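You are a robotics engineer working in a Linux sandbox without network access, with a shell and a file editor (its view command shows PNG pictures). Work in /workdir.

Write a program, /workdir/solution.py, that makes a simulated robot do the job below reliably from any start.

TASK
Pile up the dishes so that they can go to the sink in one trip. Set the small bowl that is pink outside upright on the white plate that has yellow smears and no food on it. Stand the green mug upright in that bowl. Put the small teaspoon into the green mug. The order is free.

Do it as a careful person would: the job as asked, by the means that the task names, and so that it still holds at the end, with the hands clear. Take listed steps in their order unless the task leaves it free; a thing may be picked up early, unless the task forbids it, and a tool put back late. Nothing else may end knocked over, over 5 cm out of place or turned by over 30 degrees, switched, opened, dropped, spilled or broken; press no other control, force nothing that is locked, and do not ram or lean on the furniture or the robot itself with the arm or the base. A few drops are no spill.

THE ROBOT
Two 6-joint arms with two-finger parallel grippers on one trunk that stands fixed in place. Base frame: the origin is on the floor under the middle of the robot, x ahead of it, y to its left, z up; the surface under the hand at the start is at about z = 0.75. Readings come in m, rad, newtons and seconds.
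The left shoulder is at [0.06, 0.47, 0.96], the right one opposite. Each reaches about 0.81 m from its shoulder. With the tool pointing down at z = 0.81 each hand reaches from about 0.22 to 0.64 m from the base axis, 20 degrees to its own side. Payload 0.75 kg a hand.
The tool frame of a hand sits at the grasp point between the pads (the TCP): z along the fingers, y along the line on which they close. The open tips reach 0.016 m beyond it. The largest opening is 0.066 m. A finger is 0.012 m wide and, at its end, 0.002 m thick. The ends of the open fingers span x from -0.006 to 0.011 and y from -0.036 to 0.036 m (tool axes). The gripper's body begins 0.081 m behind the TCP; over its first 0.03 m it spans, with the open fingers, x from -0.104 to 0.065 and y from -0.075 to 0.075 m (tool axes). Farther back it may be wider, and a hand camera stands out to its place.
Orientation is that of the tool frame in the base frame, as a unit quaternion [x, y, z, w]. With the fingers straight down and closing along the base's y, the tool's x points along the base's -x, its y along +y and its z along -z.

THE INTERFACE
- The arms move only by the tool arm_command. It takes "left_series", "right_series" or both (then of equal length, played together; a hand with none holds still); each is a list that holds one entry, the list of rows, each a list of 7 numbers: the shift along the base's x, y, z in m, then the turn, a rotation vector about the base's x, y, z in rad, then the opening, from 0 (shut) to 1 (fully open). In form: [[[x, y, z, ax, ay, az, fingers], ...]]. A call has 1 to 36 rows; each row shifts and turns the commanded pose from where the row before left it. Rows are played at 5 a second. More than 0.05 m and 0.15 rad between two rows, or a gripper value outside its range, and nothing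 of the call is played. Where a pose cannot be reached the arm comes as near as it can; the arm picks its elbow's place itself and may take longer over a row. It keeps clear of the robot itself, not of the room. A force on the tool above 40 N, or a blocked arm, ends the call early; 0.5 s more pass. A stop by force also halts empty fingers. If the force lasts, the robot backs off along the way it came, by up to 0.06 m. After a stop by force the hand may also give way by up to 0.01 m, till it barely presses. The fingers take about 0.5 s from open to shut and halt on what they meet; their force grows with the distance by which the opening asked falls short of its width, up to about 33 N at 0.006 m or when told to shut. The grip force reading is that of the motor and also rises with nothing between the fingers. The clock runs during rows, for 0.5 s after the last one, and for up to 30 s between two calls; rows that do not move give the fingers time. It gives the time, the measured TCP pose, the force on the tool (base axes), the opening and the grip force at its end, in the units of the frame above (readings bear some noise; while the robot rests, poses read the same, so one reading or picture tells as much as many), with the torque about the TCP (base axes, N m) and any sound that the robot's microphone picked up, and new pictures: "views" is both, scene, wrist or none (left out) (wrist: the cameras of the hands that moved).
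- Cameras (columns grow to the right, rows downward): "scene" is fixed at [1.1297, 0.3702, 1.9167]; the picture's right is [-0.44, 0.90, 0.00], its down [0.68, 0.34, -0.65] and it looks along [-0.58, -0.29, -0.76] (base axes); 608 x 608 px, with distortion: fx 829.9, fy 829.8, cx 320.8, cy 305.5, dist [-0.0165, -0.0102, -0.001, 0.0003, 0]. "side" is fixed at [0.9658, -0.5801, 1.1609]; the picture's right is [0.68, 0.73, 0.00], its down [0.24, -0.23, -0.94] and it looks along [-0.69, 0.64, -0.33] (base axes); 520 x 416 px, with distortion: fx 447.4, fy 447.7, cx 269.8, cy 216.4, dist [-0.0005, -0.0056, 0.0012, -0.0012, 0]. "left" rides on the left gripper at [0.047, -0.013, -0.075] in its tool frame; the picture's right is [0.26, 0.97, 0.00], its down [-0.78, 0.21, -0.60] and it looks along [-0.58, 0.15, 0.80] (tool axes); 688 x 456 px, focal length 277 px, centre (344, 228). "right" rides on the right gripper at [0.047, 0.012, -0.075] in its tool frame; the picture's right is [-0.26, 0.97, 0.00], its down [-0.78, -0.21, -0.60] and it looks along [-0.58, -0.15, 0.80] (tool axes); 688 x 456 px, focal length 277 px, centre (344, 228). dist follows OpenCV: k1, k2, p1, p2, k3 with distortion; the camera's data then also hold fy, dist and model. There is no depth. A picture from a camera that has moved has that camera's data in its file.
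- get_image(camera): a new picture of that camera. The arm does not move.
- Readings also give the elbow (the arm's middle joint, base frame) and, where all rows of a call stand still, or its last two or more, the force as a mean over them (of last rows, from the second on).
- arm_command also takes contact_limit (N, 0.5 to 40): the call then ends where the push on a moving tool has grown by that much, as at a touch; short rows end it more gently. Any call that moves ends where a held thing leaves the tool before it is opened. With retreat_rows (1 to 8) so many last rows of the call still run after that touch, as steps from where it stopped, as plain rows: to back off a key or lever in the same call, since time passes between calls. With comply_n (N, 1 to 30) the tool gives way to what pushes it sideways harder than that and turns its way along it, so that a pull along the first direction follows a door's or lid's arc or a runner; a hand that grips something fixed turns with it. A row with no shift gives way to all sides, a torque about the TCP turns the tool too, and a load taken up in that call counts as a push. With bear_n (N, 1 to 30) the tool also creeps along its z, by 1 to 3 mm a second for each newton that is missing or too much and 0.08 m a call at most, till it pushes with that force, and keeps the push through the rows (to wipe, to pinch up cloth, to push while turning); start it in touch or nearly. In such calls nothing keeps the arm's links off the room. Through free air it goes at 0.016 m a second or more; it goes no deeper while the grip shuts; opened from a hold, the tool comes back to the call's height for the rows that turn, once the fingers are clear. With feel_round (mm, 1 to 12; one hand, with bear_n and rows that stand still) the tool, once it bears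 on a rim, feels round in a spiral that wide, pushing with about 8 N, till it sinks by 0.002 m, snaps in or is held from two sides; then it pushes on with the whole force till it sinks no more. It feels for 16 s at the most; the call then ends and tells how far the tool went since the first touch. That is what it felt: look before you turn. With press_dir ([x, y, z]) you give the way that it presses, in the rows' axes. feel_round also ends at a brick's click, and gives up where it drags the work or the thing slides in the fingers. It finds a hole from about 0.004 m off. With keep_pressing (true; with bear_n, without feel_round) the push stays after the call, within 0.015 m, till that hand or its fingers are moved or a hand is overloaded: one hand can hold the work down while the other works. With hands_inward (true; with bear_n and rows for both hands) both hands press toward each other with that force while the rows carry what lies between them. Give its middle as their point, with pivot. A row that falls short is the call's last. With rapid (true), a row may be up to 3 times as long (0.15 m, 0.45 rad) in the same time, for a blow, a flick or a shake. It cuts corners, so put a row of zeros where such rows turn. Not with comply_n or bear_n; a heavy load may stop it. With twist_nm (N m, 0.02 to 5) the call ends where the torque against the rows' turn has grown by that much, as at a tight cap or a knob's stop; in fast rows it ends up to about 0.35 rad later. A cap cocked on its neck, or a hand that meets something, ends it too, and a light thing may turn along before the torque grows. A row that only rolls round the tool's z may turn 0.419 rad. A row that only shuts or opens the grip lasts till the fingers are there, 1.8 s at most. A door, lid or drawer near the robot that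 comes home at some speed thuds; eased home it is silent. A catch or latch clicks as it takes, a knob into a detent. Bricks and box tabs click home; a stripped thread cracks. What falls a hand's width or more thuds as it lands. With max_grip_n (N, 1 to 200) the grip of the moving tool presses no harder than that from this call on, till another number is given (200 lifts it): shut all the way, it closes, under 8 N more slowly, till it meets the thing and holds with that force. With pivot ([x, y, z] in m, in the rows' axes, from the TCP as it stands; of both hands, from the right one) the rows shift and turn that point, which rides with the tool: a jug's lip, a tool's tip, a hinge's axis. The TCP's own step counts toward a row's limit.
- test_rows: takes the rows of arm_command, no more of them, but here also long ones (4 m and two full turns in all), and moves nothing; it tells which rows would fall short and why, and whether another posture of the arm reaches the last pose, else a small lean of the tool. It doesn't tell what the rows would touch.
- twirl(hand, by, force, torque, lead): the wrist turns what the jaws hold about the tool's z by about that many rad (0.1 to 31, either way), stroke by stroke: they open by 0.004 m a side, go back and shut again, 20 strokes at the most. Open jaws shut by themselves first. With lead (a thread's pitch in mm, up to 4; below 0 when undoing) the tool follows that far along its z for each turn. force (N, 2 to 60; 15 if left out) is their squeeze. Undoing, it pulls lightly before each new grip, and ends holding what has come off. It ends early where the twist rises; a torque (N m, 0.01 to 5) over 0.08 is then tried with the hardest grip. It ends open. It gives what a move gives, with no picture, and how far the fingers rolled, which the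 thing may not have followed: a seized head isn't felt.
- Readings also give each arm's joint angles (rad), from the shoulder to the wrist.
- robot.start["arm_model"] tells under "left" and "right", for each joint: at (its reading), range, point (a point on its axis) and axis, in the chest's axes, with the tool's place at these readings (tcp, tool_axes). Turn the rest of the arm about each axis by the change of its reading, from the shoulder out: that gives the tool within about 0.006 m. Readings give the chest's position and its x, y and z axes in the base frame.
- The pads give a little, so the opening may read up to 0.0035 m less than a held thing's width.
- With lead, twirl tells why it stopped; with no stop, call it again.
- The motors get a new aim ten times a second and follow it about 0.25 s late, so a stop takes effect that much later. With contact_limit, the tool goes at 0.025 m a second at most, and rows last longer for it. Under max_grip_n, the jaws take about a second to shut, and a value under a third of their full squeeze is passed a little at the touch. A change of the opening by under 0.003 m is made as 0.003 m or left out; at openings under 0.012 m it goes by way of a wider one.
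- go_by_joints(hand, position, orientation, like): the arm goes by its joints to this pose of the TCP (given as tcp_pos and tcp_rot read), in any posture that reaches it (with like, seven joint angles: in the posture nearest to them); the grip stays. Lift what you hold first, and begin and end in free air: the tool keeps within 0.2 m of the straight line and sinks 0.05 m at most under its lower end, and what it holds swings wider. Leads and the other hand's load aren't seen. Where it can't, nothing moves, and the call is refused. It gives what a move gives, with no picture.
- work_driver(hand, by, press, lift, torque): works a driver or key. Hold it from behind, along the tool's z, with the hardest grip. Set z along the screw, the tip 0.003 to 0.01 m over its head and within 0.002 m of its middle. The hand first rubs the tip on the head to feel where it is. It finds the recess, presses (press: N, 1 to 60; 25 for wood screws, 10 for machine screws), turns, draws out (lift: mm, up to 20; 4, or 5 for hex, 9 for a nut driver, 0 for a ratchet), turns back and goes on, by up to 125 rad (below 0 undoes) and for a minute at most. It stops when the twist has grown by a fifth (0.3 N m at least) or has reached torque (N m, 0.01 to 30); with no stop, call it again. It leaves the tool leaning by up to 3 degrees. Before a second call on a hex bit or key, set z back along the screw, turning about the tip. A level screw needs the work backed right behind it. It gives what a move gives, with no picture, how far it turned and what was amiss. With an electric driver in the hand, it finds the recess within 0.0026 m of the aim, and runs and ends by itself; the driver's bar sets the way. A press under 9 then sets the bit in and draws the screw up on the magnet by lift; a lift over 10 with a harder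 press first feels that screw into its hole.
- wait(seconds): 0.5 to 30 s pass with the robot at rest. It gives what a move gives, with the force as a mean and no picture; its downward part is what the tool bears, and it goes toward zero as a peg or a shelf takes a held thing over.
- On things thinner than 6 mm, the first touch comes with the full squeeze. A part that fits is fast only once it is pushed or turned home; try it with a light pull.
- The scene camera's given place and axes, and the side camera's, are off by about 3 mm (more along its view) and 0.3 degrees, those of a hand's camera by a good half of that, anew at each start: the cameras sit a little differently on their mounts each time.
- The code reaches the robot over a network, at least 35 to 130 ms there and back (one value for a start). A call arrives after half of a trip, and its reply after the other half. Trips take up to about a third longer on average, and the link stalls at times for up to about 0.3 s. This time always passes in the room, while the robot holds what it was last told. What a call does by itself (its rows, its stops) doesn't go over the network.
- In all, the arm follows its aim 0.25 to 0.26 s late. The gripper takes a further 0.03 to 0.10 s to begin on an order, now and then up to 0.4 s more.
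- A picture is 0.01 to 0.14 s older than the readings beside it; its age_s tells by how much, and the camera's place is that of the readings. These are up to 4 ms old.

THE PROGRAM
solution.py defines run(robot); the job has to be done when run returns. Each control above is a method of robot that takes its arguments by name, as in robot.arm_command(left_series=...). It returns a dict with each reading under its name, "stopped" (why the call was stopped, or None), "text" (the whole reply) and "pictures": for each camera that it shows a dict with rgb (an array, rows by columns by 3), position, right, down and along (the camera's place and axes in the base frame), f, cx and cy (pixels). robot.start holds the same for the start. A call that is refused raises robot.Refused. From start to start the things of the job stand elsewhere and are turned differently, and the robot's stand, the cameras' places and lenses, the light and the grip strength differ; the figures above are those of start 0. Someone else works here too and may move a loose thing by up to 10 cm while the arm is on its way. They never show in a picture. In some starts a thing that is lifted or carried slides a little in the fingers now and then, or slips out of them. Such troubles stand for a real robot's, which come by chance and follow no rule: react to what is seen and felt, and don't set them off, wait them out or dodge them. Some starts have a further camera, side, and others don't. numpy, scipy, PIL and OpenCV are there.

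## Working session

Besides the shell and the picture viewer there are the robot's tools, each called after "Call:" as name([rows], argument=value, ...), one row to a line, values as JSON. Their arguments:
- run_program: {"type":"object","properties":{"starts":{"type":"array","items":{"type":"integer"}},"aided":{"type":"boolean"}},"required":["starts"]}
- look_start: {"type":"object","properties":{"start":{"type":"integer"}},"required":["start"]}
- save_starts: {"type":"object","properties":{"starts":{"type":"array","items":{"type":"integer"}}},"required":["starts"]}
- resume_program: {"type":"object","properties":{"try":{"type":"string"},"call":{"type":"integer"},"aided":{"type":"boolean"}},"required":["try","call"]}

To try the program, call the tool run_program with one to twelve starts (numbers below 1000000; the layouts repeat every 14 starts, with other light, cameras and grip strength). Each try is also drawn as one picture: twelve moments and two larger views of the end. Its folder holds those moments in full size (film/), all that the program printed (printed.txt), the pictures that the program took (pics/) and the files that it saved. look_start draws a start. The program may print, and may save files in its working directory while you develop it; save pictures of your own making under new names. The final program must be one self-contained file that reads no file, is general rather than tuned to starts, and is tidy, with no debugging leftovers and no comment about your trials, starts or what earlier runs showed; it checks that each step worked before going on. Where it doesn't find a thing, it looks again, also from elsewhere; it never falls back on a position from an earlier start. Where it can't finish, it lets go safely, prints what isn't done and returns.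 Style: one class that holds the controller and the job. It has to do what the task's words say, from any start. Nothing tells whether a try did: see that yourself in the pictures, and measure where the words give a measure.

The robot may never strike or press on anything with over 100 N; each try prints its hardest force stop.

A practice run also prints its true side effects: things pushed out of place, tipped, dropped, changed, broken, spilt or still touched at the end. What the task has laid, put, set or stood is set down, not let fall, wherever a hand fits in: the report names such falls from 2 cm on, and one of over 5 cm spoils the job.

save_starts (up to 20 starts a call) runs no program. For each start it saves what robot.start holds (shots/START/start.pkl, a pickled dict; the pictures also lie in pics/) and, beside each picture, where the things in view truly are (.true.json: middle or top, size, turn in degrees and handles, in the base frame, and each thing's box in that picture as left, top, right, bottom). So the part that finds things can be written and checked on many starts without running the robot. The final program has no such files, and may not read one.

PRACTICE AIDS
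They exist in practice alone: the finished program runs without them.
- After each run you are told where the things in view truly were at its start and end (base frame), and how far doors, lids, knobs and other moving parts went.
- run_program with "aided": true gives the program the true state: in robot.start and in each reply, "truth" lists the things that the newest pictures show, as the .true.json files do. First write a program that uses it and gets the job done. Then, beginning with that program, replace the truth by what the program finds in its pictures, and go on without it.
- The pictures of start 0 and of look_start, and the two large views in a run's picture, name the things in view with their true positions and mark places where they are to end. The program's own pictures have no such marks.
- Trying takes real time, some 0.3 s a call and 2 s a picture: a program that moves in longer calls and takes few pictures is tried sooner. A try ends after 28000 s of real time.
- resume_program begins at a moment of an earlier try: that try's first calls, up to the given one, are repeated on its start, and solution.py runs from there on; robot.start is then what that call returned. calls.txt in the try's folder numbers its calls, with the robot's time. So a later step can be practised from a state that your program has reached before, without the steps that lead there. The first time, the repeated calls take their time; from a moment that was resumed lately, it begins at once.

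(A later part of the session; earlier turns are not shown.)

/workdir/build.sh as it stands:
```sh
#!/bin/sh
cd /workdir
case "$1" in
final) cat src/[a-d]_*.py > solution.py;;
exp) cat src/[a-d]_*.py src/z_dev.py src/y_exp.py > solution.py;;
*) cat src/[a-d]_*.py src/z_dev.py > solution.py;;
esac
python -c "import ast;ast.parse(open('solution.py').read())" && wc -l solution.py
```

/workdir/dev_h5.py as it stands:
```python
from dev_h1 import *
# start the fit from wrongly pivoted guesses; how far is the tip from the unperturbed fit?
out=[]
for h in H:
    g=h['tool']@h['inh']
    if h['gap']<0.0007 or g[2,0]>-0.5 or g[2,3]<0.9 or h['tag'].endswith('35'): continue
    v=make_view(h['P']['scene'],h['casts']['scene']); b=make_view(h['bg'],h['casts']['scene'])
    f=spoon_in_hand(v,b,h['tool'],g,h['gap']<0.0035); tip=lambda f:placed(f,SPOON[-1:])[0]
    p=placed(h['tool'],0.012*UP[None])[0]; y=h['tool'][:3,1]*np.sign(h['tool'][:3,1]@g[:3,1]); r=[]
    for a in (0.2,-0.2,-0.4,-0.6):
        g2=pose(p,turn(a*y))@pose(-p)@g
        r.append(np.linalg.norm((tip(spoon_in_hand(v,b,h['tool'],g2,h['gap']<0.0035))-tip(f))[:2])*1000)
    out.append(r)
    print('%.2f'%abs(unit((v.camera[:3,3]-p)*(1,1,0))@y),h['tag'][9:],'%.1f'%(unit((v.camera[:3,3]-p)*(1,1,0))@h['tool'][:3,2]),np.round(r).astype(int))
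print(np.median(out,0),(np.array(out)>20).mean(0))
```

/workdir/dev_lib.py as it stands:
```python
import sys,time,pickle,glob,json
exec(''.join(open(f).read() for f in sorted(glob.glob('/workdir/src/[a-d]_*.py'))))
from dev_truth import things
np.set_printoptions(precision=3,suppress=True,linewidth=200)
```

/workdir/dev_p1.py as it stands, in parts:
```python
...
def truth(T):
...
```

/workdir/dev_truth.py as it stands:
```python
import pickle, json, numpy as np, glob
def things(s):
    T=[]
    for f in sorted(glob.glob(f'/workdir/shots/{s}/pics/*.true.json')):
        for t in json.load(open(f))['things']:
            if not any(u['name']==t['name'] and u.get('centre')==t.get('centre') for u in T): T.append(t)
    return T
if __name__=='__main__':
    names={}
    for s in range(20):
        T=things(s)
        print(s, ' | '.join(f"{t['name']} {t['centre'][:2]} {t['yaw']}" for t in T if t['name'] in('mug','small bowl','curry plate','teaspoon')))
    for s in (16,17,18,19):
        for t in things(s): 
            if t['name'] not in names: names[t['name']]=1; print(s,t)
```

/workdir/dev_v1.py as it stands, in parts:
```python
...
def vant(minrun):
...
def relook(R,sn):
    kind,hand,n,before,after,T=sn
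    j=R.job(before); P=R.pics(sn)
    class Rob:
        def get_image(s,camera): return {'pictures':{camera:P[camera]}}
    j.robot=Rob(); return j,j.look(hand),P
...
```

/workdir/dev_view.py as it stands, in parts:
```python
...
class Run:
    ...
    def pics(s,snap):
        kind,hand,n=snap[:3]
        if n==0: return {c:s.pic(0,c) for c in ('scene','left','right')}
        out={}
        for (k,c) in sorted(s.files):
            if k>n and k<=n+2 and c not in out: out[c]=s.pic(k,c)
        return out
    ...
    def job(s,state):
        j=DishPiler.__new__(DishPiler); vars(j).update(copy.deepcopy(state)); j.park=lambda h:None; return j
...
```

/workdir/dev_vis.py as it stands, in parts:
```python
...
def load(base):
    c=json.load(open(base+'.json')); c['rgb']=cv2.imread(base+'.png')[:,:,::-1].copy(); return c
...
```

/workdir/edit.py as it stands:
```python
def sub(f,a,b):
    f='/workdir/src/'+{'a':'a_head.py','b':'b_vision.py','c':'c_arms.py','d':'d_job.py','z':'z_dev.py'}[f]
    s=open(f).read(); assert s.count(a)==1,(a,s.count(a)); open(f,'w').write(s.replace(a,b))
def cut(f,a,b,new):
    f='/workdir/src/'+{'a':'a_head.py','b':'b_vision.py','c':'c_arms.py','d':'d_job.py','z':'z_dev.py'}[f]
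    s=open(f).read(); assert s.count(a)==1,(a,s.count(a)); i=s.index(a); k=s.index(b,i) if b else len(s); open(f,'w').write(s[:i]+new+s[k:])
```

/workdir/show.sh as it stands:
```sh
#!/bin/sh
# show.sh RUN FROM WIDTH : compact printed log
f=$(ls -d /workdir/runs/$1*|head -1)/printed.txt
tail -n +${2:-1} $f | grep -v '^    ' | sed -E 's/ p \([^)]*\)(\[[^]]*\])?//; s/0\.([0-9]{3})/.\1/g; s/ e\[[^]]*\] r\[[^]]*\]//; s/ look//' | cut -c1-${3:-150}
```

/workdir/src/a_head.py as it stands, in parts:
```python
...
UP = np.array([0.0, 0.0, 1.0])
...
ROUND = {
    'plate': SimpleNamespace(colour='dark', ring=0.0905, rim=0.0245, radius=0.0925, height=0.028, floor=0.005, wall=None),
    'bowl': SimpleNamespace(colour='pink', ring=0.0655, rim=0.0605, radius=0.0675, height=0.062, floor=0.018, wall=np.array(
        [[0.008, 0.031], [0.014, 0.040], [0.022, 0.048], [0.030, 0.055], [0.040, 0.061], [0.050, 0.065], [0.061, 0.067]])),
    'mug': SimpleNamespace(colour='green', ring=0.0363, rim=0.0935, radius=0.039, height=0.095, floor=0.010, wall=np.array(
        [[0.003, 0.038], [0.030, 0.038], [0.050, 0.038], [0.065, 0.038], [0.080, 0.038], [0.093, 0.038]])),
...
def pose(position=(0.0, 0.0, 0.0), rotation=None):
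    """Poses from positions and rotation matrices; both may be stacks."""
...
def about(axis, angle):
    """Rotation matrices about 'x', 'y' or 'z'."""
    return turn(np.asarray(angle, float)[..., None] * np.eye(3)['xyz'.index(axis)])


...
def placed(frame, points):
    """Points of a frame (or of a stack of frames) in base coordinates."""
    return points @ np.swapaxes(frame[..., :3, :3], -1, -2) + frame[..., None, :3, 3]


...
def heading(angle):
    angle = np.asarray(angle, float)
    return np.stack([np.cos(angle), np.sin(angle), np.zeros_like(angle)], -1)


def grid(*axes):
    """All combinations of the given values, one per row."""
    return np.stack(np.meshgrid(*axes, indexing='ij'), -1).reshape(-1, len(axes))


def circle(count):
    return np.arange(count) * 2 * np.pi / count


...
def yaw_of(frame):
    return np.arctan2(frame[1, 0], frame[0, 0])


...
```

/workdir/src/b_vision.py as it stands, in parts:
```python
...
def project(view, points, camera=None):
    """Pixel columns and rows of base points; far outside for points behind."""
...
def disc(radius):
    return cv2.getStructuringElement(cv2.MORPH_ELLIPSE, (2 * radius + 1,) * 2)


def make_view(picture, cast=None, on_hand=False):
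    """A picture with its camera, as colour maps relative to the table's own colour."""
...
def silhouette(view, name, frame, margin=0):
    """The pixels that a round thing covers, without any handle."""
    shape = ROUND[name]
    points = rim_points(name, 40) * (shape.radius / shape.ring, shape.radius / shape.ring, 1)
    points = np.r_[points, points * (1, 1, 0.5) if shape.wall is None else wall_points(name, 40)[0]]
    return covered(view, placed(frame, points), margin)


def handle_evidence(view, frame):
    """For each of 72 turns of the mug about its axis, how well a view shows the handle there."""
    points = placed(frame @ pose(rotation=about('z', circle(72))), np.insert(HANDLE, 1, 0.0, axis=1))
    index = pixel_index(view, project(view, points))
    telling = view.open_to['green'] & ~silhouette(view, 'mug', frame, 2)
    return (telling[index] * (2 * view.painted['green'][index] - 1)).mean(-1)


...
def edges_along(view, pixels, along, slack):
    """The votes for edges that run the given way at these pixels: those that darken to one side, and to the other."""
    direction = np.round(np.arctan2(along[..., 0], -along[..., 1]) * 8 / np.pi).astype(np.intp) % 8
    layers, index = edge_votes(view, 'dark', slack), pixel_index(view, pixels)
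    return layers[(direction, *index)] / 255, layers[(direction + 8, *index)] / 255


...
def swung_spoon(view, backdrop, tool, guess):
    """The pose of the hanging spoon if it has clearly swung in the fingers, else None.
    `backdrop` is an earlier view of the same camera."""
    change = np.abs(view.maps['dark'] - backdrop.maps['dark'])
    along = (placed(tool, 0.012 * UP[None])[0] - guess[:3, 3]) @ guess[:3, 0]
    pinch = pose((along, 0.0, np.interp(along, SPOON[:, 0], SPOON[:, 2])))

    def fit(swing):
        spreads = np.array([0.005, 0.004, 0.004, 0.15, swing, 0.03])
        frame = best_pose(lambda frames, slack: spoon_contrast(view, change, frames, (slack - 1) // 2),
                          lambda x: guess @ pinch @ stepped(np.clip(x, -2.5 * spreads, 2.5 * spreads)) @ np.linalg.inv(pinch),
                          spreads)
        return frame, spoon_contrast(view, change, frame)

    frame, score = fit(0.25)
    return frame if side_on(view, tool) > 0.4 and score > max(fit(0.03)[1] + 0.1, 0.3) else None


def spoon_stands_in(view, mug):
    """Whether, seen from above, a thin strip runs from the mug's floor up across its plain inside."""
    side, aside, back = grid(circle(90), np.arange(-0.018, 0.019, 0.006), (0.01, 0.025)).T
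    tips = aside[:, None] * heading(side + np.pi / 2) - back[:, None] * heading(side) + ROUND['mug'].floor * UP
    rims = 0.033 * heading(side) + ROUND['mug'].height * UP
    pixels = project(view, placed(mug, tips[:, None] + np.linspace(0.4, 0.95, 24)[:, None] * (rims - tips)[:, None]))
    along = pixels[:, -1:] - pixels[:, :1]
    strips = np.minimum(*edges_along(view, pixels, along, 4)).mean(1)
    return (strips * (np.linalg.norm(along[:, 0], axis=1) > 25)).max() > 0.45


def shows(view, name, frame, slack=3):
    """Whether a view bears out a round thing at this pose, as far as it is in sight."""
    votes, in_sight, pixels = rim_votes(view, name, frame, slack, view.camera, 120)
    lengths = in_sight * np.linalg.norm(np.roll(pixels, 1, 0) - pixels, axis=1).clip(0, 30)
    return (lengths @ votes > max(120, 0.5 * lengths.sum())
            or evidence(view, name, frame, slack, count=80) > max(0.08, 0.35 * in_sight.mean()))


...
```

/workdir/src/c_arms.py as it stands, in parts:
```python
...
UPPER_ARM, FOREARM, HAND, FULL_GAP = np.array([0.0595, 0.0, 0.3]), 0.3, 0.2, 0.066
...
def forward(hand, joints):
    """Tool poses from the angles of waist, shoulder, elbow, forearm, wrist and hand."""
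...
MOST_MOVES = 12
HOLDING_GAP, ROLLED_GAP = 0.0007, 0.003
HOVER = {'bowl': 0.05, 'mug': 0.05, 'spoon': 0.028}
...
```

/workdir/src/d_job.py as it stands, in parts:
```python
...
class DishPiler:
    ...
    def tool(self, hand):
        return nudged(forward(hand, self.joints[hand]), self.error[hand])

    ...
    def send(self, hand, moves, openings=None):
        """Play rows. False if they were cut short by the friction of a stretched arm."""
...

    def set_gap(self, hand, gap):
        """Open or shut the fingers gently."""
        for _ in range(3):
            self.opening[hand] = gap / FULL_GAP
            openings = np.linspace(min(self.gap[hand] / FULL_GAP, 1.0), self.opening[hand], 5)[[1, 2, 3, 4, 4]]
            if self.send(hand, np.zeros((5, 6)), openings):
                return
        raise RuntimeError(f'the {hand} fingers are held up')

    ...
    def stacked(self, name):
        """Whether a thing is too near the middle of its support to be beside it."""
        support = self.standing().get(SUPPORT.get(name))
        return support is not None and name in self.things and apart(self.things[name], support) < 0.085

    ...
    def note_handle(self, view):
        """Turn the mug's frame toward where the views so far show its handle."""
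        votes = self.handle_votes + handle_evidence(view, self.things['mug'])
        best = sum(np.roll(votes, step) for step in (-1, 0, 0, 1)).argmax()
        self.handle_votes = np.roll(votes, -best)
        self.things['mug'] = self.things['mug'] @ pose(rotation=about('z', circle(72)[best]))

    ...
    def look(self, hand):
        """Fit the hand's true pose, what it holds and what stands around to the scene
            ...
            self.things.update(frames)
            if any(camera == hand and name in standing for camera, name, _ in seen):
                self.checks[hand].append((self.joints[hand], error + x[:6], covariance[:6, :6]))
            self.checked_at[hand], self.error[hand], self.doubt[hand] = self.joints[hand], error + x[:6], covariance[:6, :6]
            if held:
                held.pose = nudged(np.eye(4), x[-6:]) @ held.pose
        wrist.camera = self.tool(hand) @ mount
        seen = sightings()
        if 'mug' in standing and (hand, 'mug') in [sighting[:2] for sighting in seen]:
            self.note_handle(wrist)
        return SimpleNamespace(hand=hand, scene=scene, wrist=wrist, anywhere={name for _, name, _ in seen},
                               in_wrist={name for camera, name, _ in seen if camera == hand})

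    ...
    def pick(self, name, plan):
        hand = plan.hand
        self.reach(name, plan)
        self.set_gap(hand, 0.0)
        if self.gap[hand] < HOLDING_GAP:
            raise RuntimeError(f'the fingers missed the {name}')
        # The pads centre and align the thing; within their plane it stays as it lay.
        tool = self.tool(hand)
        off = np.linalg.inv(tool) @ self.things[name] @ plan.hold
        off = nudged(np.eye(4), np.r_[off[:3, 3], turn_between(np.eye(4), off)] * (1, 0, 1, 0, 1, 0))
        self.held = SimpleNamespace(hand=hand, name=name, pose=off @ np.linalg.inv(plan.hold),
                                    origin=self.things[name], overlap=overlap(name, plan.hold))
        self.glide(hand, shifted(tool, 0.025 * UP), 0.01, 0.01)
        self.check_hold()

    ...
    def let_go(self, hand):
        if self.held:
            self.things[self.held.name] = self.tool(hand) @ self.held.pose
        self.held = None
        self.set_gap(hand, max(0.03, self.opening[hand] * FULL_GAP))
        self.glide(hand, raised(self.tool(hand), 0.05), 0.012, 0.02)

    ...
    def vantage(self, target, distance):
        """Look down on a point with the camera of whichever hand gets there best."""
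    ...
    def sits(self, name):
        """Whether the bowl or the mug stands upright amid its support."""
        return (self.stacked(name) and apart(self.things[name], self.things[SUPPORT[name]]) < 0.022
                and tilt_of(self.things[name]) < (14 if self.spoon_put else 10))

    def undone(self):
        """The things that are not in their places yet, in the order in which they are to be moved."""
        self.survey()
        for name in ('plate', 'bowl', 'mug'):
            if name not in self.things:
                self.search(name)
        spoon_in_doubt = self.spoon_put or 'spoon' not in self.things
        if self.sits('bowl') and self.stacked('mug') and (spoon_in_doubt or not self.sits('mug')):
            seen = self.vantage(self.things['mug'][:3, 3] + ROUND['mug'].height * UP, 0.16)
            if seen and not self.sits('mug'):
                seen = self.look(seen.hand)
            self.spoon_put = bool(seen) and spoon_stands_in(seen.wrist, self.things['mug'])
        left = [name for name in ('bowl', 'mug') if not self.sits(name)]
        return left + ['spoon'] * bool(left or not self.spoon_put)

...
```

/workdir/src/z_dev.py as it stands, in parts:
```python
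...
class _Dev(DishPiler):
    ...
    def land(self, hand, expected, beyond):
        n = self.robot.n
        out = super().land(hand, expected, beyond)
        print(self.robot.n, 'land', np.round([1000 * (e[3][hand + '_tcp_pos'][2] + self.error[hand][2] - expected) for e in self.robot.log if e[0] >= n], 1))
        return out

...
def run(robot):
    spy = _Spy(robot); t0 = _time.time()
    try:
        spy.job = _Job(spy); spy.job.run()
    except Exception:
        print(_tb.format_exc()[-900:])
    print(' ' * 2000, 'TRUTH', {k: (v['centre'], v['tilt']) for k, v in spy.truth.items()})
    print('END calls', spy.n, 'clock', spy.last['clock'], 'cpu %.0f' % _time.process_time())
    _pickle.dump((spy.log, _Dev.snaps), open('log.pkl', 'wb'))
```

View /workdir/viz/a.png

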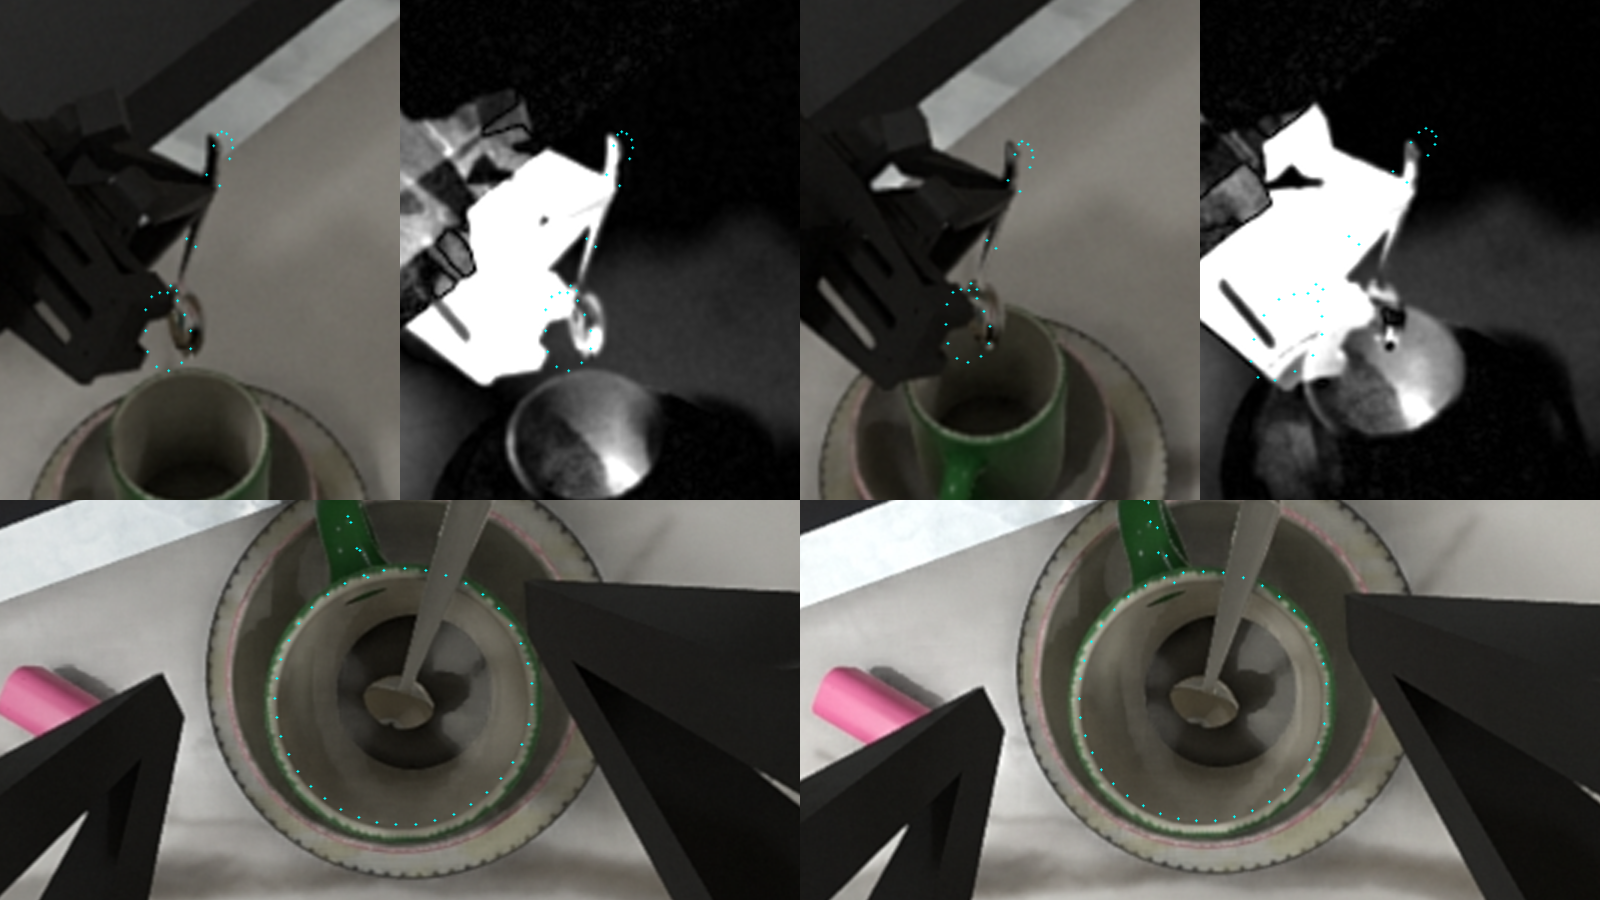

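```bash
cd /workdir && cat dev_v1.py; cat dev_h1.py
```

```text
from dev_view import *
# vantage looks: the look that directly follows a survey with open fingers above the stack
def vant(minrun):
    for d in sorted(glob.glob('runs/*/log.pkl')):
        tag=d.split('/')[1]
        if int(tag[:3])<minrun: continue
        R=Run(tag); last=None
        for a,sn in zip(R.looks,R.looks[1:]):
            kind,hand,n,before,after,T=sn
            if kind!='look' or a[0]!='survey' or after['gap'][hand]<0.06 or 'mug' not in after['things']: continue
            if np.hypot(*np.subtract(T['mug']['centre'],T['bowl']['centre'])[:2])>0.04: continue
            inside=np.hypot(*np.subtract(T['mug']['centre'],T['spoon']['centre'])[:2])<0.06 and T['spoon']['tilt']>50 and a[4].get('spoon_put',True) or (T['spoon']['centre'][2]>0.8 and T['spoon']['tilt']>50)
            key=(inside,T['mug']['centre'])
            if key==last: continue
            last=key; yield tag,R,sn,bool(inside)
def relook(R,sn):
    kind,hand,n,before,after,T=sn
    j=R.job(before); P=R.pics(sn)
    class Rob:
        def get_image(s,camera): return {'pictures':{camera:P[camera]}}
    j.robot=Rob(); return j,j.look(hand),P
if __name__=='__main__':
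    ims=[]
    for tag,R,sn,inside in vant(int(sys.argv[1])):
        j,seen,P=relook(R,sn); ok=spoon_stands_in(seen.wrist,j.things['mug']); T=sn[5]
        print(tag[4:],sn[2],'inside',inside,'seen',ok,'T',T['mug']['tilt'],'est %.0f'%tilt_of(j.things['mug']),''.join(sorted(x[0] for x in seen.in_wrist)),'<<<' if ok!=inside else '')
        if ok!=inside or (inside and len(ims)<7):
            im=draw(seen.wrist,P[sn[1]]['rgb'],{'mug':j.things['mug']}); c=project(seen.wrist,placed(j.things['mug'],0.08*UP[None]))[0]
            im=cv2.getRectSubPix(im,(260,260),tuple(map(float,c))); cv2.putText(im,'%s %d %d'%(tag[9:],inside,ok),(4,18),0,0.6,(0,255,255),2); ims.append(im)
    sheet(ims,5)
from dev_view import *
import os
if not os.path.exists('viz/held2.pkl'):
    H=[]
    for d in sorted(glob.glob('runs/*/log.pkl')):
        t=d.split('/')[1]
        if int(t[:3])<12: continue
        R=Run(t); bg=None
        for s in R.looks:
            kind,hand,n,before,after,truth=s
            if kind=='survey': bg=R.pics(s)['scene']
            if kind=='look' and after['held'] and after['held'].name=='spoon':
                P=R.pics(s); j=R.job(after)
                eb=placed(j.things['bowl'],np.array([[0,0,.031]]))[0]-truth['bowl']['centre']
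                H.append(dict(tag=t,n=n+2,hand=hand,P=P,bg=bg,tool=j.tool(hand),fix=j.tool(hand)@np.linalg.inv(forward(hand,j.joints[hand])),inh=after['held'].pose,gap=j.gap[hand],truth=truth['spoon'],casts=after['casts'],shift=eb,things=after['things']))
    pickle.dump(H,open('viz/held2.pkl','wb'))
H=pickle.load(open('viz/held2.pkl','rb'))
if __name__=='__main__':
    ims=[]; print(len(H)); seen=set()
    for h in H:
        g=h['tool']@h['inh']
        if g[2,3]<0.95 or h['tag'] in seen: continue
        seen.add(h['tag'])
        v=make_view(h['P']['scene'],h['casts']['scene']); b=make_view(h['bg'],h['casts']['scene'])
        d=v.maps['dark']-b.maps['dark']; c=project(v,g[None,:3,3])[0]
        rgb=np.clip(h['P']['scene']['rgb'][:,:,::-1]*(150/np.percentile(h['P']['scene']['rgb'],70)),0,255).astype(np.uint8)
        D=np.clip(128-d*300,0,255).astype(np.uint8); D=np.dstack([D]*3)
        ims.append(np.vstack([cv2.resize(cv2.getRectSubPix(x,(100,130),tuple(map(float,c))),None,fx=2,fy=2,interpolation=cv2.INTER_CUBIC) for x in (rgb,D)]))
    sheet(ims[:16],8)
```

```bash
cd /workdir && cat > dev_v2.py <<'E'
from dev_v1 import *
import os
D=[]
for tag,R,sn,inside in vant(11):
    j,seen,P=relook(R,sn); w=seen.wrist; w.votes={}
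    D.append((tag,sn[2],inside,w,j.things['mug'],P[sn[1]]['rgb']))
pickle.dump(D,open('viz/vant.pkl','wb')); print(len(D),sum(d[2] for d in D))
E
python dev_v2.py
cat > dev_v3.py <<'E'
from dev_lib import *
D=pickle.load(open('viz/vant.pkl','rb'))
def score(view,mug,lo,hi,gain,mode):
    v=SimpleNamespace(**{**vars(view),'maps':{'dark':view.maps['dark']*gain},'votes':{}})
    side, aside, back = grid(circle(90), np.arange(-0.018, 0.019, 0.006), (0.01, 0.025)).T
    tips = aside[:, None] * heading(side + np.pi / 2) - back[:, None] * heading(side) + ROUND['mug'].floor * UP
    rims = 0.033 * heading(side) + ROUND['mug'].height * UP
    pixels = project(v, placed(mug, tips[:, None] + np.linspace(lo, hi, 24)[:, None] * (rims - tips)[:, None]))
    along = pixels[:, -1:] - pixels[:, :1]
    a,b=edges_along(v, pixels, along, 4)
    strips = {'min':np.minimum(a,b),'mean':(a+b)/2}[mode].mean(1)
    return (strips * (np.linalg.norm(along[:, 0], axis=1) > 25)).max()
for args in [(0.4,0.95,1,'min'),(0.4,0.95,1.5,'min'),(0.4,0.95,2,'min'),(0.4,0.95,3,'min'),(0.4,0.95,1,'mean'),(0.4,0.95,2,'mean'),(0.4,1.1,2,'min')]:
    s=np.array([score(d[3],d[4],*args) for d in D]); i=np.array([d[2] for d in D])
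    print(args,'in',np.sort(s[i])[:6].round(2),'out',np.sort(s[~i])[-6:].round(2))
E
python dev_v3.py
```

```text
57 27
(0.4, 0.95, 1, 'min') in [0.19 0.42 0.49 0.5  0.51 0.52] out [0.17 0.17 0.19 0.2  0.24 0.33]
(0.4, 0.95, 1.5, 'min') in [0.23 0.53 0.62 0.62 0.64 0.66] out [0.28 0.29 0.3  0.33 0.39 0.44]
(0.4, 0.95, 2, 'min') in [0.27 0.68 0.68 0.69 0.72 0.73] out [0.43 0.44 0.5  0.53 0.6  0.66]
(0.4, 0.95, 3, 'min') in [0.34 0.75 0.75 0.79 0.8  0.82] out [0.65 0.69 0.74 0.88 0.94 0.96]
(0.4, 0.95, 1, 'mean') in [0.38 0.61 0.62 0.64 0.66 0.68] out [0.5  0.5  0.5  0.51 0.53 0.53]
(0.4, 0.95, 2, 'mean') in [0.57 0.76 0.79 0.8  0.83 0.84] out [0.63 0.66 0.66 0.7  0.77 0.8 ]
(0.4, 1.1, 2, 'min') in [0.33 0.61 0.63 0.66 0.68 0.71] out [0.42 0.43 0.45 0.48 0.54 0.56]
```

```bash
cd /workdir && cat >> dev_v3.py <<'E'
s=np.array([score(d[3],d[4],0.4,0.95,1,'min') for d in D]); ims=[]
for k in list(np.argsort(np.where(i,s,9))[:3])+list(np.argsort(np.where(i,-9,s))[-2:]):
    tag,n,inside,w,mug,rgb=D[k]; c=project(w,placed(mug,0.08*UP[None]))[0]
    im=cv2.getRectSubPix(np.ascontiguousarray(rgb[...,::-1]),(260,260),tuple(map(float,c))); cv2.putText(im,'%s %d %.2f'%(tag[2:],inside,s[k]),(4,18),0,0.6,(0,255,255),2); ims.append(im)
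cv2.imwrite('viz/a.png',np.hstack(ims))
E
python dev_v3.py >/dev/null
```

```text
(no output)
```

View /workdir/viz/a.png

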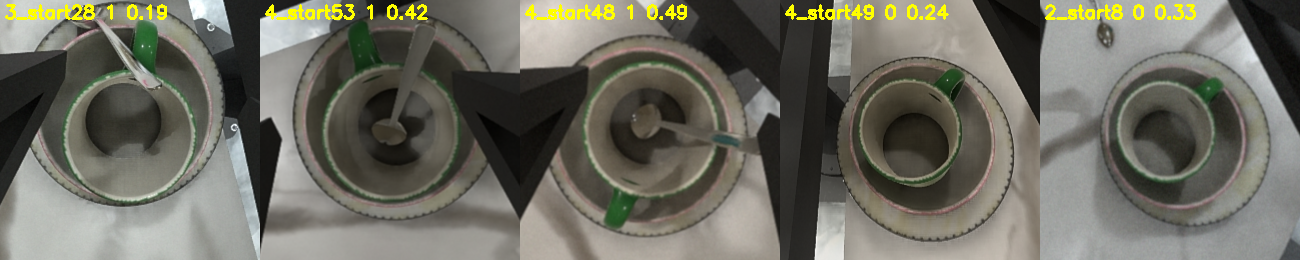

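```bash
cd /workdir && python - <<'E'
from edit import *
sub('z',"for e in self.robot.log if e[0] >= n]","for e in self.robot.log if e[0] >= n and 'clock' in e[3]]")
sub('z',"print(' ' * 2000, 'TRUTH', {k: (v['centre'], v['tilt']) for k, v in spy.truth.items()})","print('.' * 900); print('TILTS', {k[0]: v['tilt'] for k, v in spy.truth.items()})")
# handle
sub('b',"""    telling = view.open_to['green'] & ~silhouette(view, 'mug', frame, 2)
    return (telling[index] * (2 * view.painted['green'][index] - 1)).mean(-1)
""","""    slack = int(np.clip(0.003 * view.fx / np.linalg.norm(view.camera[:3, 3] - points[0, 0]), 1, 8))
    telling = view.open_to['green'] & ~silhouette(view, 'mug', frame, 2 * slack)
    green = cv2.dilate((view.painted['green'] & telling).astype(np.uint8), disc(slack))
    return (telling[index] * (2.0 * green[index] - 1)).mean(-1)
""")
sub('d',"""        if 'mug' in standing and (hand, 'mug') in [sighting[:2] for sighting in seen]:
            self.note_handle(wrist)
""","""        for _, name, view in seen:
            if name == 'mug' and name in standing:
                self.note_handle(view)
""")
sub('d',"""        self.set_gap(hand, max(0.03, self.opening[hand] * FULL_GAP))""","""        self.set_gap(hand, min(max(self.gap[hand] + 0.023, 0.03), FULL_GAP))""")
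sub('d',"""    def set_gap(self, hand, gap):
        \"\"\"Open or shut the fingers gently.\"\"\"
        for _ in range(3):
            self.opening[hand] = gap / FULL_GAP
            openings = np.linspace(min(self.gap[hand] / FULL_GAP, 1.0), self.opening[hand], 5)[[1, 2, 3, 4, 4]]
            if self.send(hand, np.zeros((5, 6)), openings):
                return
""","""    def set_gap(self, hand, gap, sink=0.0):
        \"\"\"Open or shut the fingers gently, while the tool sinks by the given depth.\"\"\"
        moves = np.outer((0.5, 0.5, 0.0, 0.0, 0.0), np.r_[-sink * UP, 0.0, 0.0, 0.0])
        for _ in range(3):
            self.opening[hand] = gap / FULL_GAP
            openings = np.linspace(min(self.gap[hand] / FULL_GAP, 1.0), self.opening[hand], 5)[[1, 2, 3, 4, 4]]
            if self.send(hand, moves, openings):
                return
""")
sub('d',"""        self.set_gap(hand, 0.0)
        if self.gap[hand] < HOLDING_GAP:
            raise RuntimeError(f'the fingers missed the {name}')
""","""        # For the flat spoon the fingertips have to stay on the table as they shut.
        self.set_gap(hand, 0.0, (name == 'spoon') * (0.003 + abs(self.tool(hand)[2, 1]) * self.gap[hand] / 2))
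        if not HOLDING_GAP < self.gap[hand] < WIDEST_HOLD:
            raise RuntimeError(f'the fingers did not shut on the {name} as they should')
""")
sub('c',"HOLDING_GAP, ROLLED_GAP = 0.0007, 0.003","HOLDING_GAP, ROLLED_GAP, WIDEST_HOLD = 0.0007, 0.003, 0.03")
sub('b',"change = np.abs(view.maps['dark'] - backdrop.maps['dark'])","change = np.abs(view.maps['dark'] - backdrop.maps['dark']).clip(0, 0.3)")
sub('b',".max() > 0.45",".max() > 0.4")
sub('d',"""        spoon_in_doubt = self.spoon_put or 'spoon' not in self.things
        if self.sits('bowl') and self.stacked('mug') and (spoon_in_doubt or not self.sits('mug')):
            seen = self.vantage(self.things['mug'][:3, 3] + ROUND['mug'].height * UP, 0.16)
            if seen and not self.sits('mug'):
                seen = self.look(seen.hand)
            self.spoon_put = bool(seen) and spoon_stands_in(seen.wrist, self.things['mug'])
""","""        spoon_in_doubt = self.spoon_put or 'spoon' not in self.things
        for distance, aside in ((0.16, 0.0), (0.15, 0.025), (0.15, -0.025)):
            if self.sits('bowl') and self.stacked('mug') and (spoon_in_doubt or not self.sits('mug')):
                seen = self.vantage(self.things['mug'][:3, 3] + (0.0, aside, ROUND['mug'].height), distance)
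                if spoon_in_doubt:
                    self.spoon_put = bool(seen) and spoon_stands_in(seen.wrist, self.things['mug'])
                    spoon_in_doubt = not self.spoon_put
""")
E
./show.sh 014_start42 1 120 | sed -n '/PLAN spoon/,$p' | head -22
cat > dev_k4.py <<'E'
from dev_view import *
E=[]
for d in sorted(glob.glob('runs/*/log.pkl')):
    tag=d.split('/')[1]
    if int(tag[:3])<13: continue
    R=Run(tag)
    for sn in R.looks[:14]:
        kind,hand,k,before,after,T=sn
        if 'mug' not in after['things'] or after['held'] and after['held'].name=='mug' or T['mug']['tilt']>20: continue
        j=R.job(after); P=R.pics(sn); m=j.things['mug']; m=m@pose(rotation=about('z',np.radians(T['mug']['yaw'])-yaw_of(m)))
        V=[make_view(P['scene'],j.casts['scene'])]
        if hand:
            w=make_view(P[hand],j.casts[hand],True); w.camera=j.tool(hand)@np.linalg.inv(forward(hand,j.joints[hand]))@w.camera; V.append(w)
        for v in V:
            if not shows(v,'mug',m,4): continue
            e=handle_evidence(v,m); E.append((v.on_hand,e[[-1,0,1]].mean(),e[5:-4].max()))
E=np.array(E)
for k in (0,1):
    e=E[E[:,0]==k]; print(k,len(e),'true',np.percentile(e[:,1],[2,10,50,90]),'other',np.percentile(e[:,2],[50,90,98]),'lose',np.mean(e[:,2]>e[:,1]+0.15))
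E
python dev_k4.py
```

```text
PLAN spoon right 6.95 relay elbow 0.89 tilt 21 21
67 96s sight z.850 s (.642 -.113 .742 t1)[-2 -6 -8 T0]
69 98s sight z.787 s (.646 -.115 .741 t1)[2 -8 -9 T0]
77 land [16.8 16.2 12.8  8.6  6.   6.   5.8  5.8]
78 106s sight z.769 s (.647 -.115 .747 t5)[4 -8 -3 T0]
83 111s r S:bmp W: g.0047 s* (.646 -.117 .771 t1)[-5 -5 -12 T62]
87 118s r S:bmp W: g.0047 s* (.519 -.202 .772 t1)[-3 -6 -14 T62]
90 120s r S:bmp W: g.0047 s* (.519 -.199 .771 t0)[-3 -7 -16 T63]
94 land [12.2  7.4  3.3 -1. ]
98 135s SURVEY m (.297 -.051 .773 t3)[-8 -3 -1 T4] b (.289 -.046 .755 t0)[-4 -1 0 T0] s (.519 -.194 .750 t0)[-2 -0 0 T13
UNDONE ['spoon']
PLAN spoon right 0.52 direct elbow 1.00 tilt 0 72
101 140s r S:bmp W:bmp g.0657 s (.519 -.194 .750 t0)[-2 -0 0 T13]
103 146s sight z.856 s (.508 -.191 .744 t1)[-13 3 -6 T13]
105 149s sight z.790 s (.505 -.194 .744 t4)[-16 -1 -6 T13]
117 land [18.2 16.8 15.3 13.2  8.2  4.6  0.  -3.3 -4.9 -5.  -5. ]
118 160s sight z.766 s (.504 -.196 .749 t3)[-17 -3 -1 T13]
122 164s r S:bmp W: g.0068 s* (.505 -.197 .767 t2)[-16 -3 -2 T13]
123 SLIDE spoon [ -4. -10.  -2.] g.0068 T74 z1.000
125 172s r S:bmp W:bm g.0068 s* (.280 -.036 .998 t72)[-6 -1 -0 T74]
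129 176s r S:bmp W:bm g.0068 s* (.277 -.039 .956 t71)[-6 2 -1 T74]
132 179s r S:bmp W: g.0068 s* (.278 -.040 .871 t72)[-5 3 -0 T74]
0 284 true [0.    0.    0.5   0.833] other [0. 0. 0.] lose 0.0
1 116 true [-0.071  0.     0.     0.646] other [0.    0.125 0.25 ] lose 0.0603448275862069
```

```bash
cd /workdir && ./build.sh && python dev_h5.py 2>&1 | tail -1
```

```text
1614 solution.py
NameError: name 'spoon_in_hand' is not defined
```

Call:
run_program(starts=[44,47,54,55,56,57,58,59,60,61,62,63], aided=true)

```text
start 44: the program ran to its end; ended at 230 s after 152 calls; force stops 0; side effects: none; picture: runs/015_start44/film.png
truly, at the start (base frame, m): small bowl middle [0.35, 0.037, 0.781], turned 40.0 degrees; curry plate middle [0.296, -0.202, 0.764], turned 100.0 degrees; mug middle [0.467, 0.056, 0.797], turned 86.0 degrees; teaspoon middle [0.617, -0.111, 0.757], turned -156.0 degrees; toothpick holder middle [0.229, -0.361, 0.764], turned -46.0 degrees; tumbler middle [0.48, 0.295, 0.796], turned -90.0 degrees; holder cap middle [0.204, -0.384, 0.764], turned -49.0 degrees
truly, at the end (base frame, m): small bowl middle [0.299, -0.198, 0.786], turned 24.0 degrees; curry plate middle [0.296, -0.202, 0.764], turned 100.0 degrees; mug middle [0.301, -0.188, 0.821], turned 88.0 degrees; teaspoon middle [0.316, -0.216, 0.841], turned 142.0 degrees; jug lid middle [0.432, -0.602, 0.97], turned 28.0 degrees; water jug middle [0.41, -0.614, 0.859], turned 28.0 degrees; holder cap middle [0.204, -0.384, 0.764], turned -49.0 degrees; toothpick holder middle [0.229, -0.361, 0.764], turned -46.0 degrees; jug lid middle [0.501, -0.77, 0.997], turned 2.0 degrees; yoghurt plate middle [0.246, -0.705, 0.764], turned -15.0 degrees; tumbler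 middle [0.48, 0.295, 0.796], turned -90.0 degrees; water jug middle [0.479, -0.771, 0.869], turned 2.0 degrees
 T1]
90 SLIDE spoon [-13.   5.   8.] g0.0272 T1 z0.790
93 136s look r S:bmp W: e[-3, 10, 4] r[-1.2, -2.8, 6.3] g0.0272 s* (0.524 -0.203 0.778 t1)[-3 6 4 T2]
96 138s look r S:bmp W:p e[-1, 10, 4] r[-2.1, -2.0, 6.4] g0.0272 s* (0.520 -0.199 0.772 t1)[-1 5 4 T2]
102 land [10.   5.9  2.4  2.2  1.9  2. ]
106 155s SURVEY m (0.294 -0.201 0.773 t5)[-4 4 0 T3] b (0.300 -0.195 0.755 t0)[1 3 0 T0] p (0.297 -0.198 0.750 t0)[1 4 0 T0] s (0.526 -0.200 0.750 t0)[3 6 0 T5]
UNDONE ['spoon']
PLAN spoon right 0.59 direct elbow 1.15 tilt 9 63
109 161s look r S:bmp W:bmp e[-7, 9, -6] r[-3.1, -4.6, 3.4] g0.0656 s (0.526 -0.200 0.750 t0)[3 6 0 T5]
112 172s sight z0.852 s (0.528 -0.196 0.748 t3)[5 10 -2 T5]
114 174s sight z0.796 s (0.527 -0.194 0.742 t2)[4 12 -8 T5]
124 land [19.4 19.3 17.9 13.8  9.3  5.   4.8  5.1  5.1]
125 185s sight z0.767 s (0.527 -0.195 0.748 t3)[4 11 -2 T5]
130 190s look r S:bmp W: e[1, 11, -3] r[-2.1, -3.4, 4.5] g0.0070 s* (0.529 -0.193 0.775 t3)[2 11 -2 T1]
134 199s look r S:bmp W:m e[-9, 10, 3] r[-1.1, -2.1, 4.9] g0.0070 s* (0.303 -0.219 0.999 t70)[-7 2 -2 T70]
137 202s look r S:bmp W:m e[-8, 9, 2] r[-0.2, -1.7, 4.5] g0.0070 s* (0.308 -0.216 0.958 t71)[-7 1 -2 T71]
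140 206s look r S:bmp W: e[-8, 9, 2] r[-0.2, -1.7, 4.5] g0.0070 s* (0.307 -0.216 0.869 t72)[-6 -1 -1 T72]
144 land [ 9.8  6.1  1.5 -2.2]
148 222s SURVEY m (0.293 -0.201 0.774 t5)[-4 5 1 T3] b (0.299 -0.195 0.755 t0)[0 3 0 T0] p (0.297 -0.198 0.750 t0)[1 4 0 T0]
151 226s look r S:bmp W:bmp e[2, 8, -2] r[-1.0, -2.0, 4.9] g0.0659 
UNDONE []
....................................................................................................................................................................................................................................................................................................................................................................................................................................................................................................................................................................................................................................................................................................................................................................................................................................................................................................................................
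TILTS {'b': 0, 'p': 0, 'm': 3, 's': 62}
END calls 152 clock 230.0 cpu 20

start 47: the program ran to its end; ended at 585 s after 343 calls; force stops 0; side effects: none; picture: runs/015_start47/film.png
truly, at the start (base frame, m): small bowl middle [0.389, 0.251, 0.781], turned 11.0 degrees; curry plate middle [0.382, -0.108, 0.764], turned -100.0 degrees; mug middle [0.454, 0.084, 0.797], turned -3.0 degrees; teaspoon middle [0.619, -0.108, 0.757], turned 7.0 degrees; toothpick holder middle [0.279, -0.311, 0.764], turned -46.0 degrees; holder cap middle [0.254, -0.334, 0.764], turned -49.0 degrees; tumbler middle [0.53, 0.345, 0.796], turned -90.0 degrees
truly, at the end (base frame, m): small bowl middle [0.382, -0.11, 0.786], turned -52.0 degrees; curry plate middle [0.382, -0.108, 0.764], turned -100.0 degrees; mug middle [0.387, -0.119, 0.821], turned -60.0 degrees; teaspoon middle [0.634, -0.115, 0.757], turned -59.0 degrees; jug lid middle [0.482, -0.552, 0.97], turned 28.0 degrees; water jug middle [0.46, -0.564, 0.859], turned 28.0 degrees; holder cap middle [0.254, -0.334, 0.764], turned -49.0 degrees; toothpick holder middle [0.279, -0.311, 0.764], turned -46.0 degrees; yoghurt plate middle [0.296, -0.655, 0.764], turned -15.0 degrees; jug lid middle [0.551, -0.72, 0.997], turned 2.0 degrees; tumbler middle [0.53, 0.345, 0.796], turned -90.0 degrees; water jug middle [0.529, -0.721, 0.869], turned 2.0 degrees
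60 
287 473s look r S:bmp W:bmp e[4, -3, -1] r[-3.1, -0.4, 0.3] g0.0655 
290 478s look r S:bmp W:bmp e[3, -5, -3] r[-2.9, -0.8, 1.0] g0.0655 
294 492s look l S:bmp W:bmp e[3, -8, -1] r[2.5, 0.6, -0.3] g0.0660 
297 496s look l S:bmp W: e[5, -5, -2] r[2.2, 0.2, -0.8] g0.0660 
Trouble: the spoon was not found
302 505s SURVEY m (0.369 -0.116 0.773 t8)[-2 -8 -1 T6] b (0.384 -0.117 0.755 t0)[2 -7 -0 T0] p (0.383 -0.115 0.750 t0)[1 -7 -0 T0] s (0.636 -0.122 0.750 t0)[2 -7 0 T13]
UNDONE ['spoon']
Trouble: no hand can bring the spoon to the mug
303 505s SURVEY m (0.370 -0.115 0.773 t7)[-1 -7 -1 T6] b (0.384 -0.117 0.755 t0)[2 -7 -0 T0] p (0.383 -0.115 0.750 t0)[1 -7 -0 T0]
306 512s look r S:bmp W:bmp e[6, -4, 0] r[-3.0, -1.8, -0.2] g0.0655 
309 514s look r S:bmp W:bmp e[6, -5, 0] r[-2.6, -1.9, -0.5] g0.0655 
312 521s look r S:bmp W:bmp e[4, -8, -6] r[-3.5, -0.7, -0.3] g0.0655 
UNDONE ['spoon']
315 524s look r S:bmp W:p e[4, -9, -6] r[-3.3, -0.4, 1.7] g0.0655 
318 530s look r S:bmp W:bmp e[6, -4, 1] r[-2.7, -2.1, 0.2] g0.0655 
322 541s look l S:bmp W:bp e[5, -5, -2] r[2.2, 0.2, -0.8] g0.0660 
325 544s look l S:bmp W: e[5, -6, -2] r[2.2, 0.3, -0.8] g0.0660 
329 553s look r S:bmp W:bmp e[4, -2, -1] r[-3.0, -0.4, 0.4] g0.0655 
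332 558s look r S:bmp W:bmp e[3, -5, -3] r[-2.7, -0.8, 1.1] g0.0655 
336 572s look l S:bmp W:bmp e[2, -9, 0] r[2.9, 0.6, -0.1] g0.0660 
339 575s look l S:bmp W: e[5, -5, -2] r[2.2, 0.2, -0.8] g0.0660 
Trouble: the spoon was not found
Not done: the spoon was not seen in its place in the mug.
....................................................................................................................................................................................................................................................................................................................................................................................................................................................................................................................................................................................................................................................................................................................................................................................................................................................................................................................................
TILTS {'b': 0, 'p': 0, 'm': 6, 's': 13}
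END calls 343 clock 584.5 cpu 51

start 54: the program ran to its end; ended at 436 s after 254 calls; force stops 0; side effects: none; picture: runs/015_start54/film.png
truly, at the start (base frame, m): small bowl middle [0.432, 0.154, 0.781], turned 103.0 degrees; curry plate middle [0.291, -0.086, 0.764], turned -72.0 degrees; mug middle [0.517, -0.064, 0.797], turned -84.0 degrees; teaspoon middle [0.653, -0.121, 0.757], turned -19.0 degrees; toothpick holder middle [0.279, -0.311, 0.764], turned -46.0 degrees; holder cap middle [0.255, -0.334, 0.764], turned -49.0 degrees; tumbler middle [0.53, 0.345, 0.796], turned -90.0 degrees; bread crumb middle [0.61, 0.2, 0.752], turned -90.0 degrees; bread crumb middle [0.617, 0.211, 0.752], turned 10.0 degrees; jug lid middle [0.482, -0.552, 0.97], turned 28.0 degrees
truly, at the end (base frame, m): small bowl middle [0.295, -0.085, 0.786], turned 86.0 degrees; curry plate middle [0.291, -0.086, 0.764], turned -72.0 degrees; mug middle [0.298, -0.092, 0.821], turned -71.0 degrees; teaspoon middle [0.667, -0.114, 0.757], turned -44.0 degrees; jug lid middle [0.482, -0.552, 0.97], turned 28.0 degrees; water jug middle [0.46, -0.564, 0.859], turned 28.0 degrees; holder cap middle [0.255, -0.334, 0.764], turned -49.0 degrees; toothpick holder middle [0.279, -0.311, 0.764], turned -46.0 degrees; yoghurt plate middle [0.296, -0.655, 0.764], turned -15.0 degrees; jug lid middle [0.551, -0.72, 0.997], turned 2.0 degrees; water jug middle [0.529, -0.721, 0.869], turned 2.0 degrees; tumbler middle [0.53, 0.345, 0.796], turned -90.0 degrees
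nnot go straight there
213 360s SURVEY m (0.291 -0.071 0.773 t6)[-5 -0 -2 T6] b (0.290 -0.084 0.755 t0)[-5 1 -0 T0] p (0.287 -0.085 0.750 t0)[-4 1 0 T0] s (0.661 -0.116 0.750 t0)[-1 1 0 T13]
UNDONE ['spoon']
PLAN spoon right 10.93 direct elbow 0.64 tilt 27 55
216 365s look r S:bmp W:bmp e[-4, -3, -4] r[0.8, 0.2, 0.8] g0.0660 s (0.661 -0.116 0.750 t0)[-1 1 0 T13]
218 370s sight z0.847 s (0.655 -0.114 0.741 t2)[-7 4 -9 T13]
220 373s sight z0.782 s (0.659 -0.112 0.740 t5)[-2 5 -10 T13]
225 land [17.9  3.4  5.7  6.3  7.8]
226 381s sight z0.770 s (0.660 -0.111 0.746 t1)[-2 6 -4 T13]
Trouble: the fingers did not shut on the spoon as they should
232 396s SURVEY m (0.290 -0.074 0.773 t4)[-6 -2 -1 T6] b (0.290 -0.084 0.755 t0)[-5 1 -0 T0] p (0.287 -0.085 0.750 t0)[-4 1 0 T0] s (0.661 -0.115 0.750 t0)[-1 2 0 T13]
UNDONE ['spoon']
PLAN spoon right 10.49 direct elbow 0.66 tilt 27 55
235 402s look r S:bmp W:bmp e[-4, -4, -4] r[0.8, 0.2, 0.7] g0.0660 s (0.661 -0.115 0.750 t0)[-1 2 0 T13]
237 407s sight z0.847 s (0.655 -0.114 0.740 t4)[-6 3 -10 T13]
239 410s sight z0.785 s (0.659 -0.112 0.738 t3)[-2 5 -12 T13]
247 land [17.3 16.5 14.   7.2  7.2  7.2  7.2  7.4]
248 421s sight z0.771 s (0.660 -0.113 0.749 t7)[-1 5 -2 T13]
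Trouble: the fingers did not shut on the spoon as they should
254 436s SURVEY m (0.289 -0.070 0.773 t5)[-6 0 -2 T6] b (0.290 -0.084 0.755 t0)[-5 1 0 T0] p (0.287 -0.085 0.750 t0)[-4 1 0 T0] s (0.666 -0.114 0.750 t0)[-1 0 0 T0]
UNDONE ['spoon']
Not done: the spoon was not seen in its place in the mug.
....................................................................................................................................................................................................................................................................................................................................................................................................................................................................................................................................................................................................................................................................................................................................................................................................................................................................................................................................
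TILTS {'b': 0, 'p': 0, 'm': 6, 's': 0}
END calls 254 clock 435.9 cpu 34

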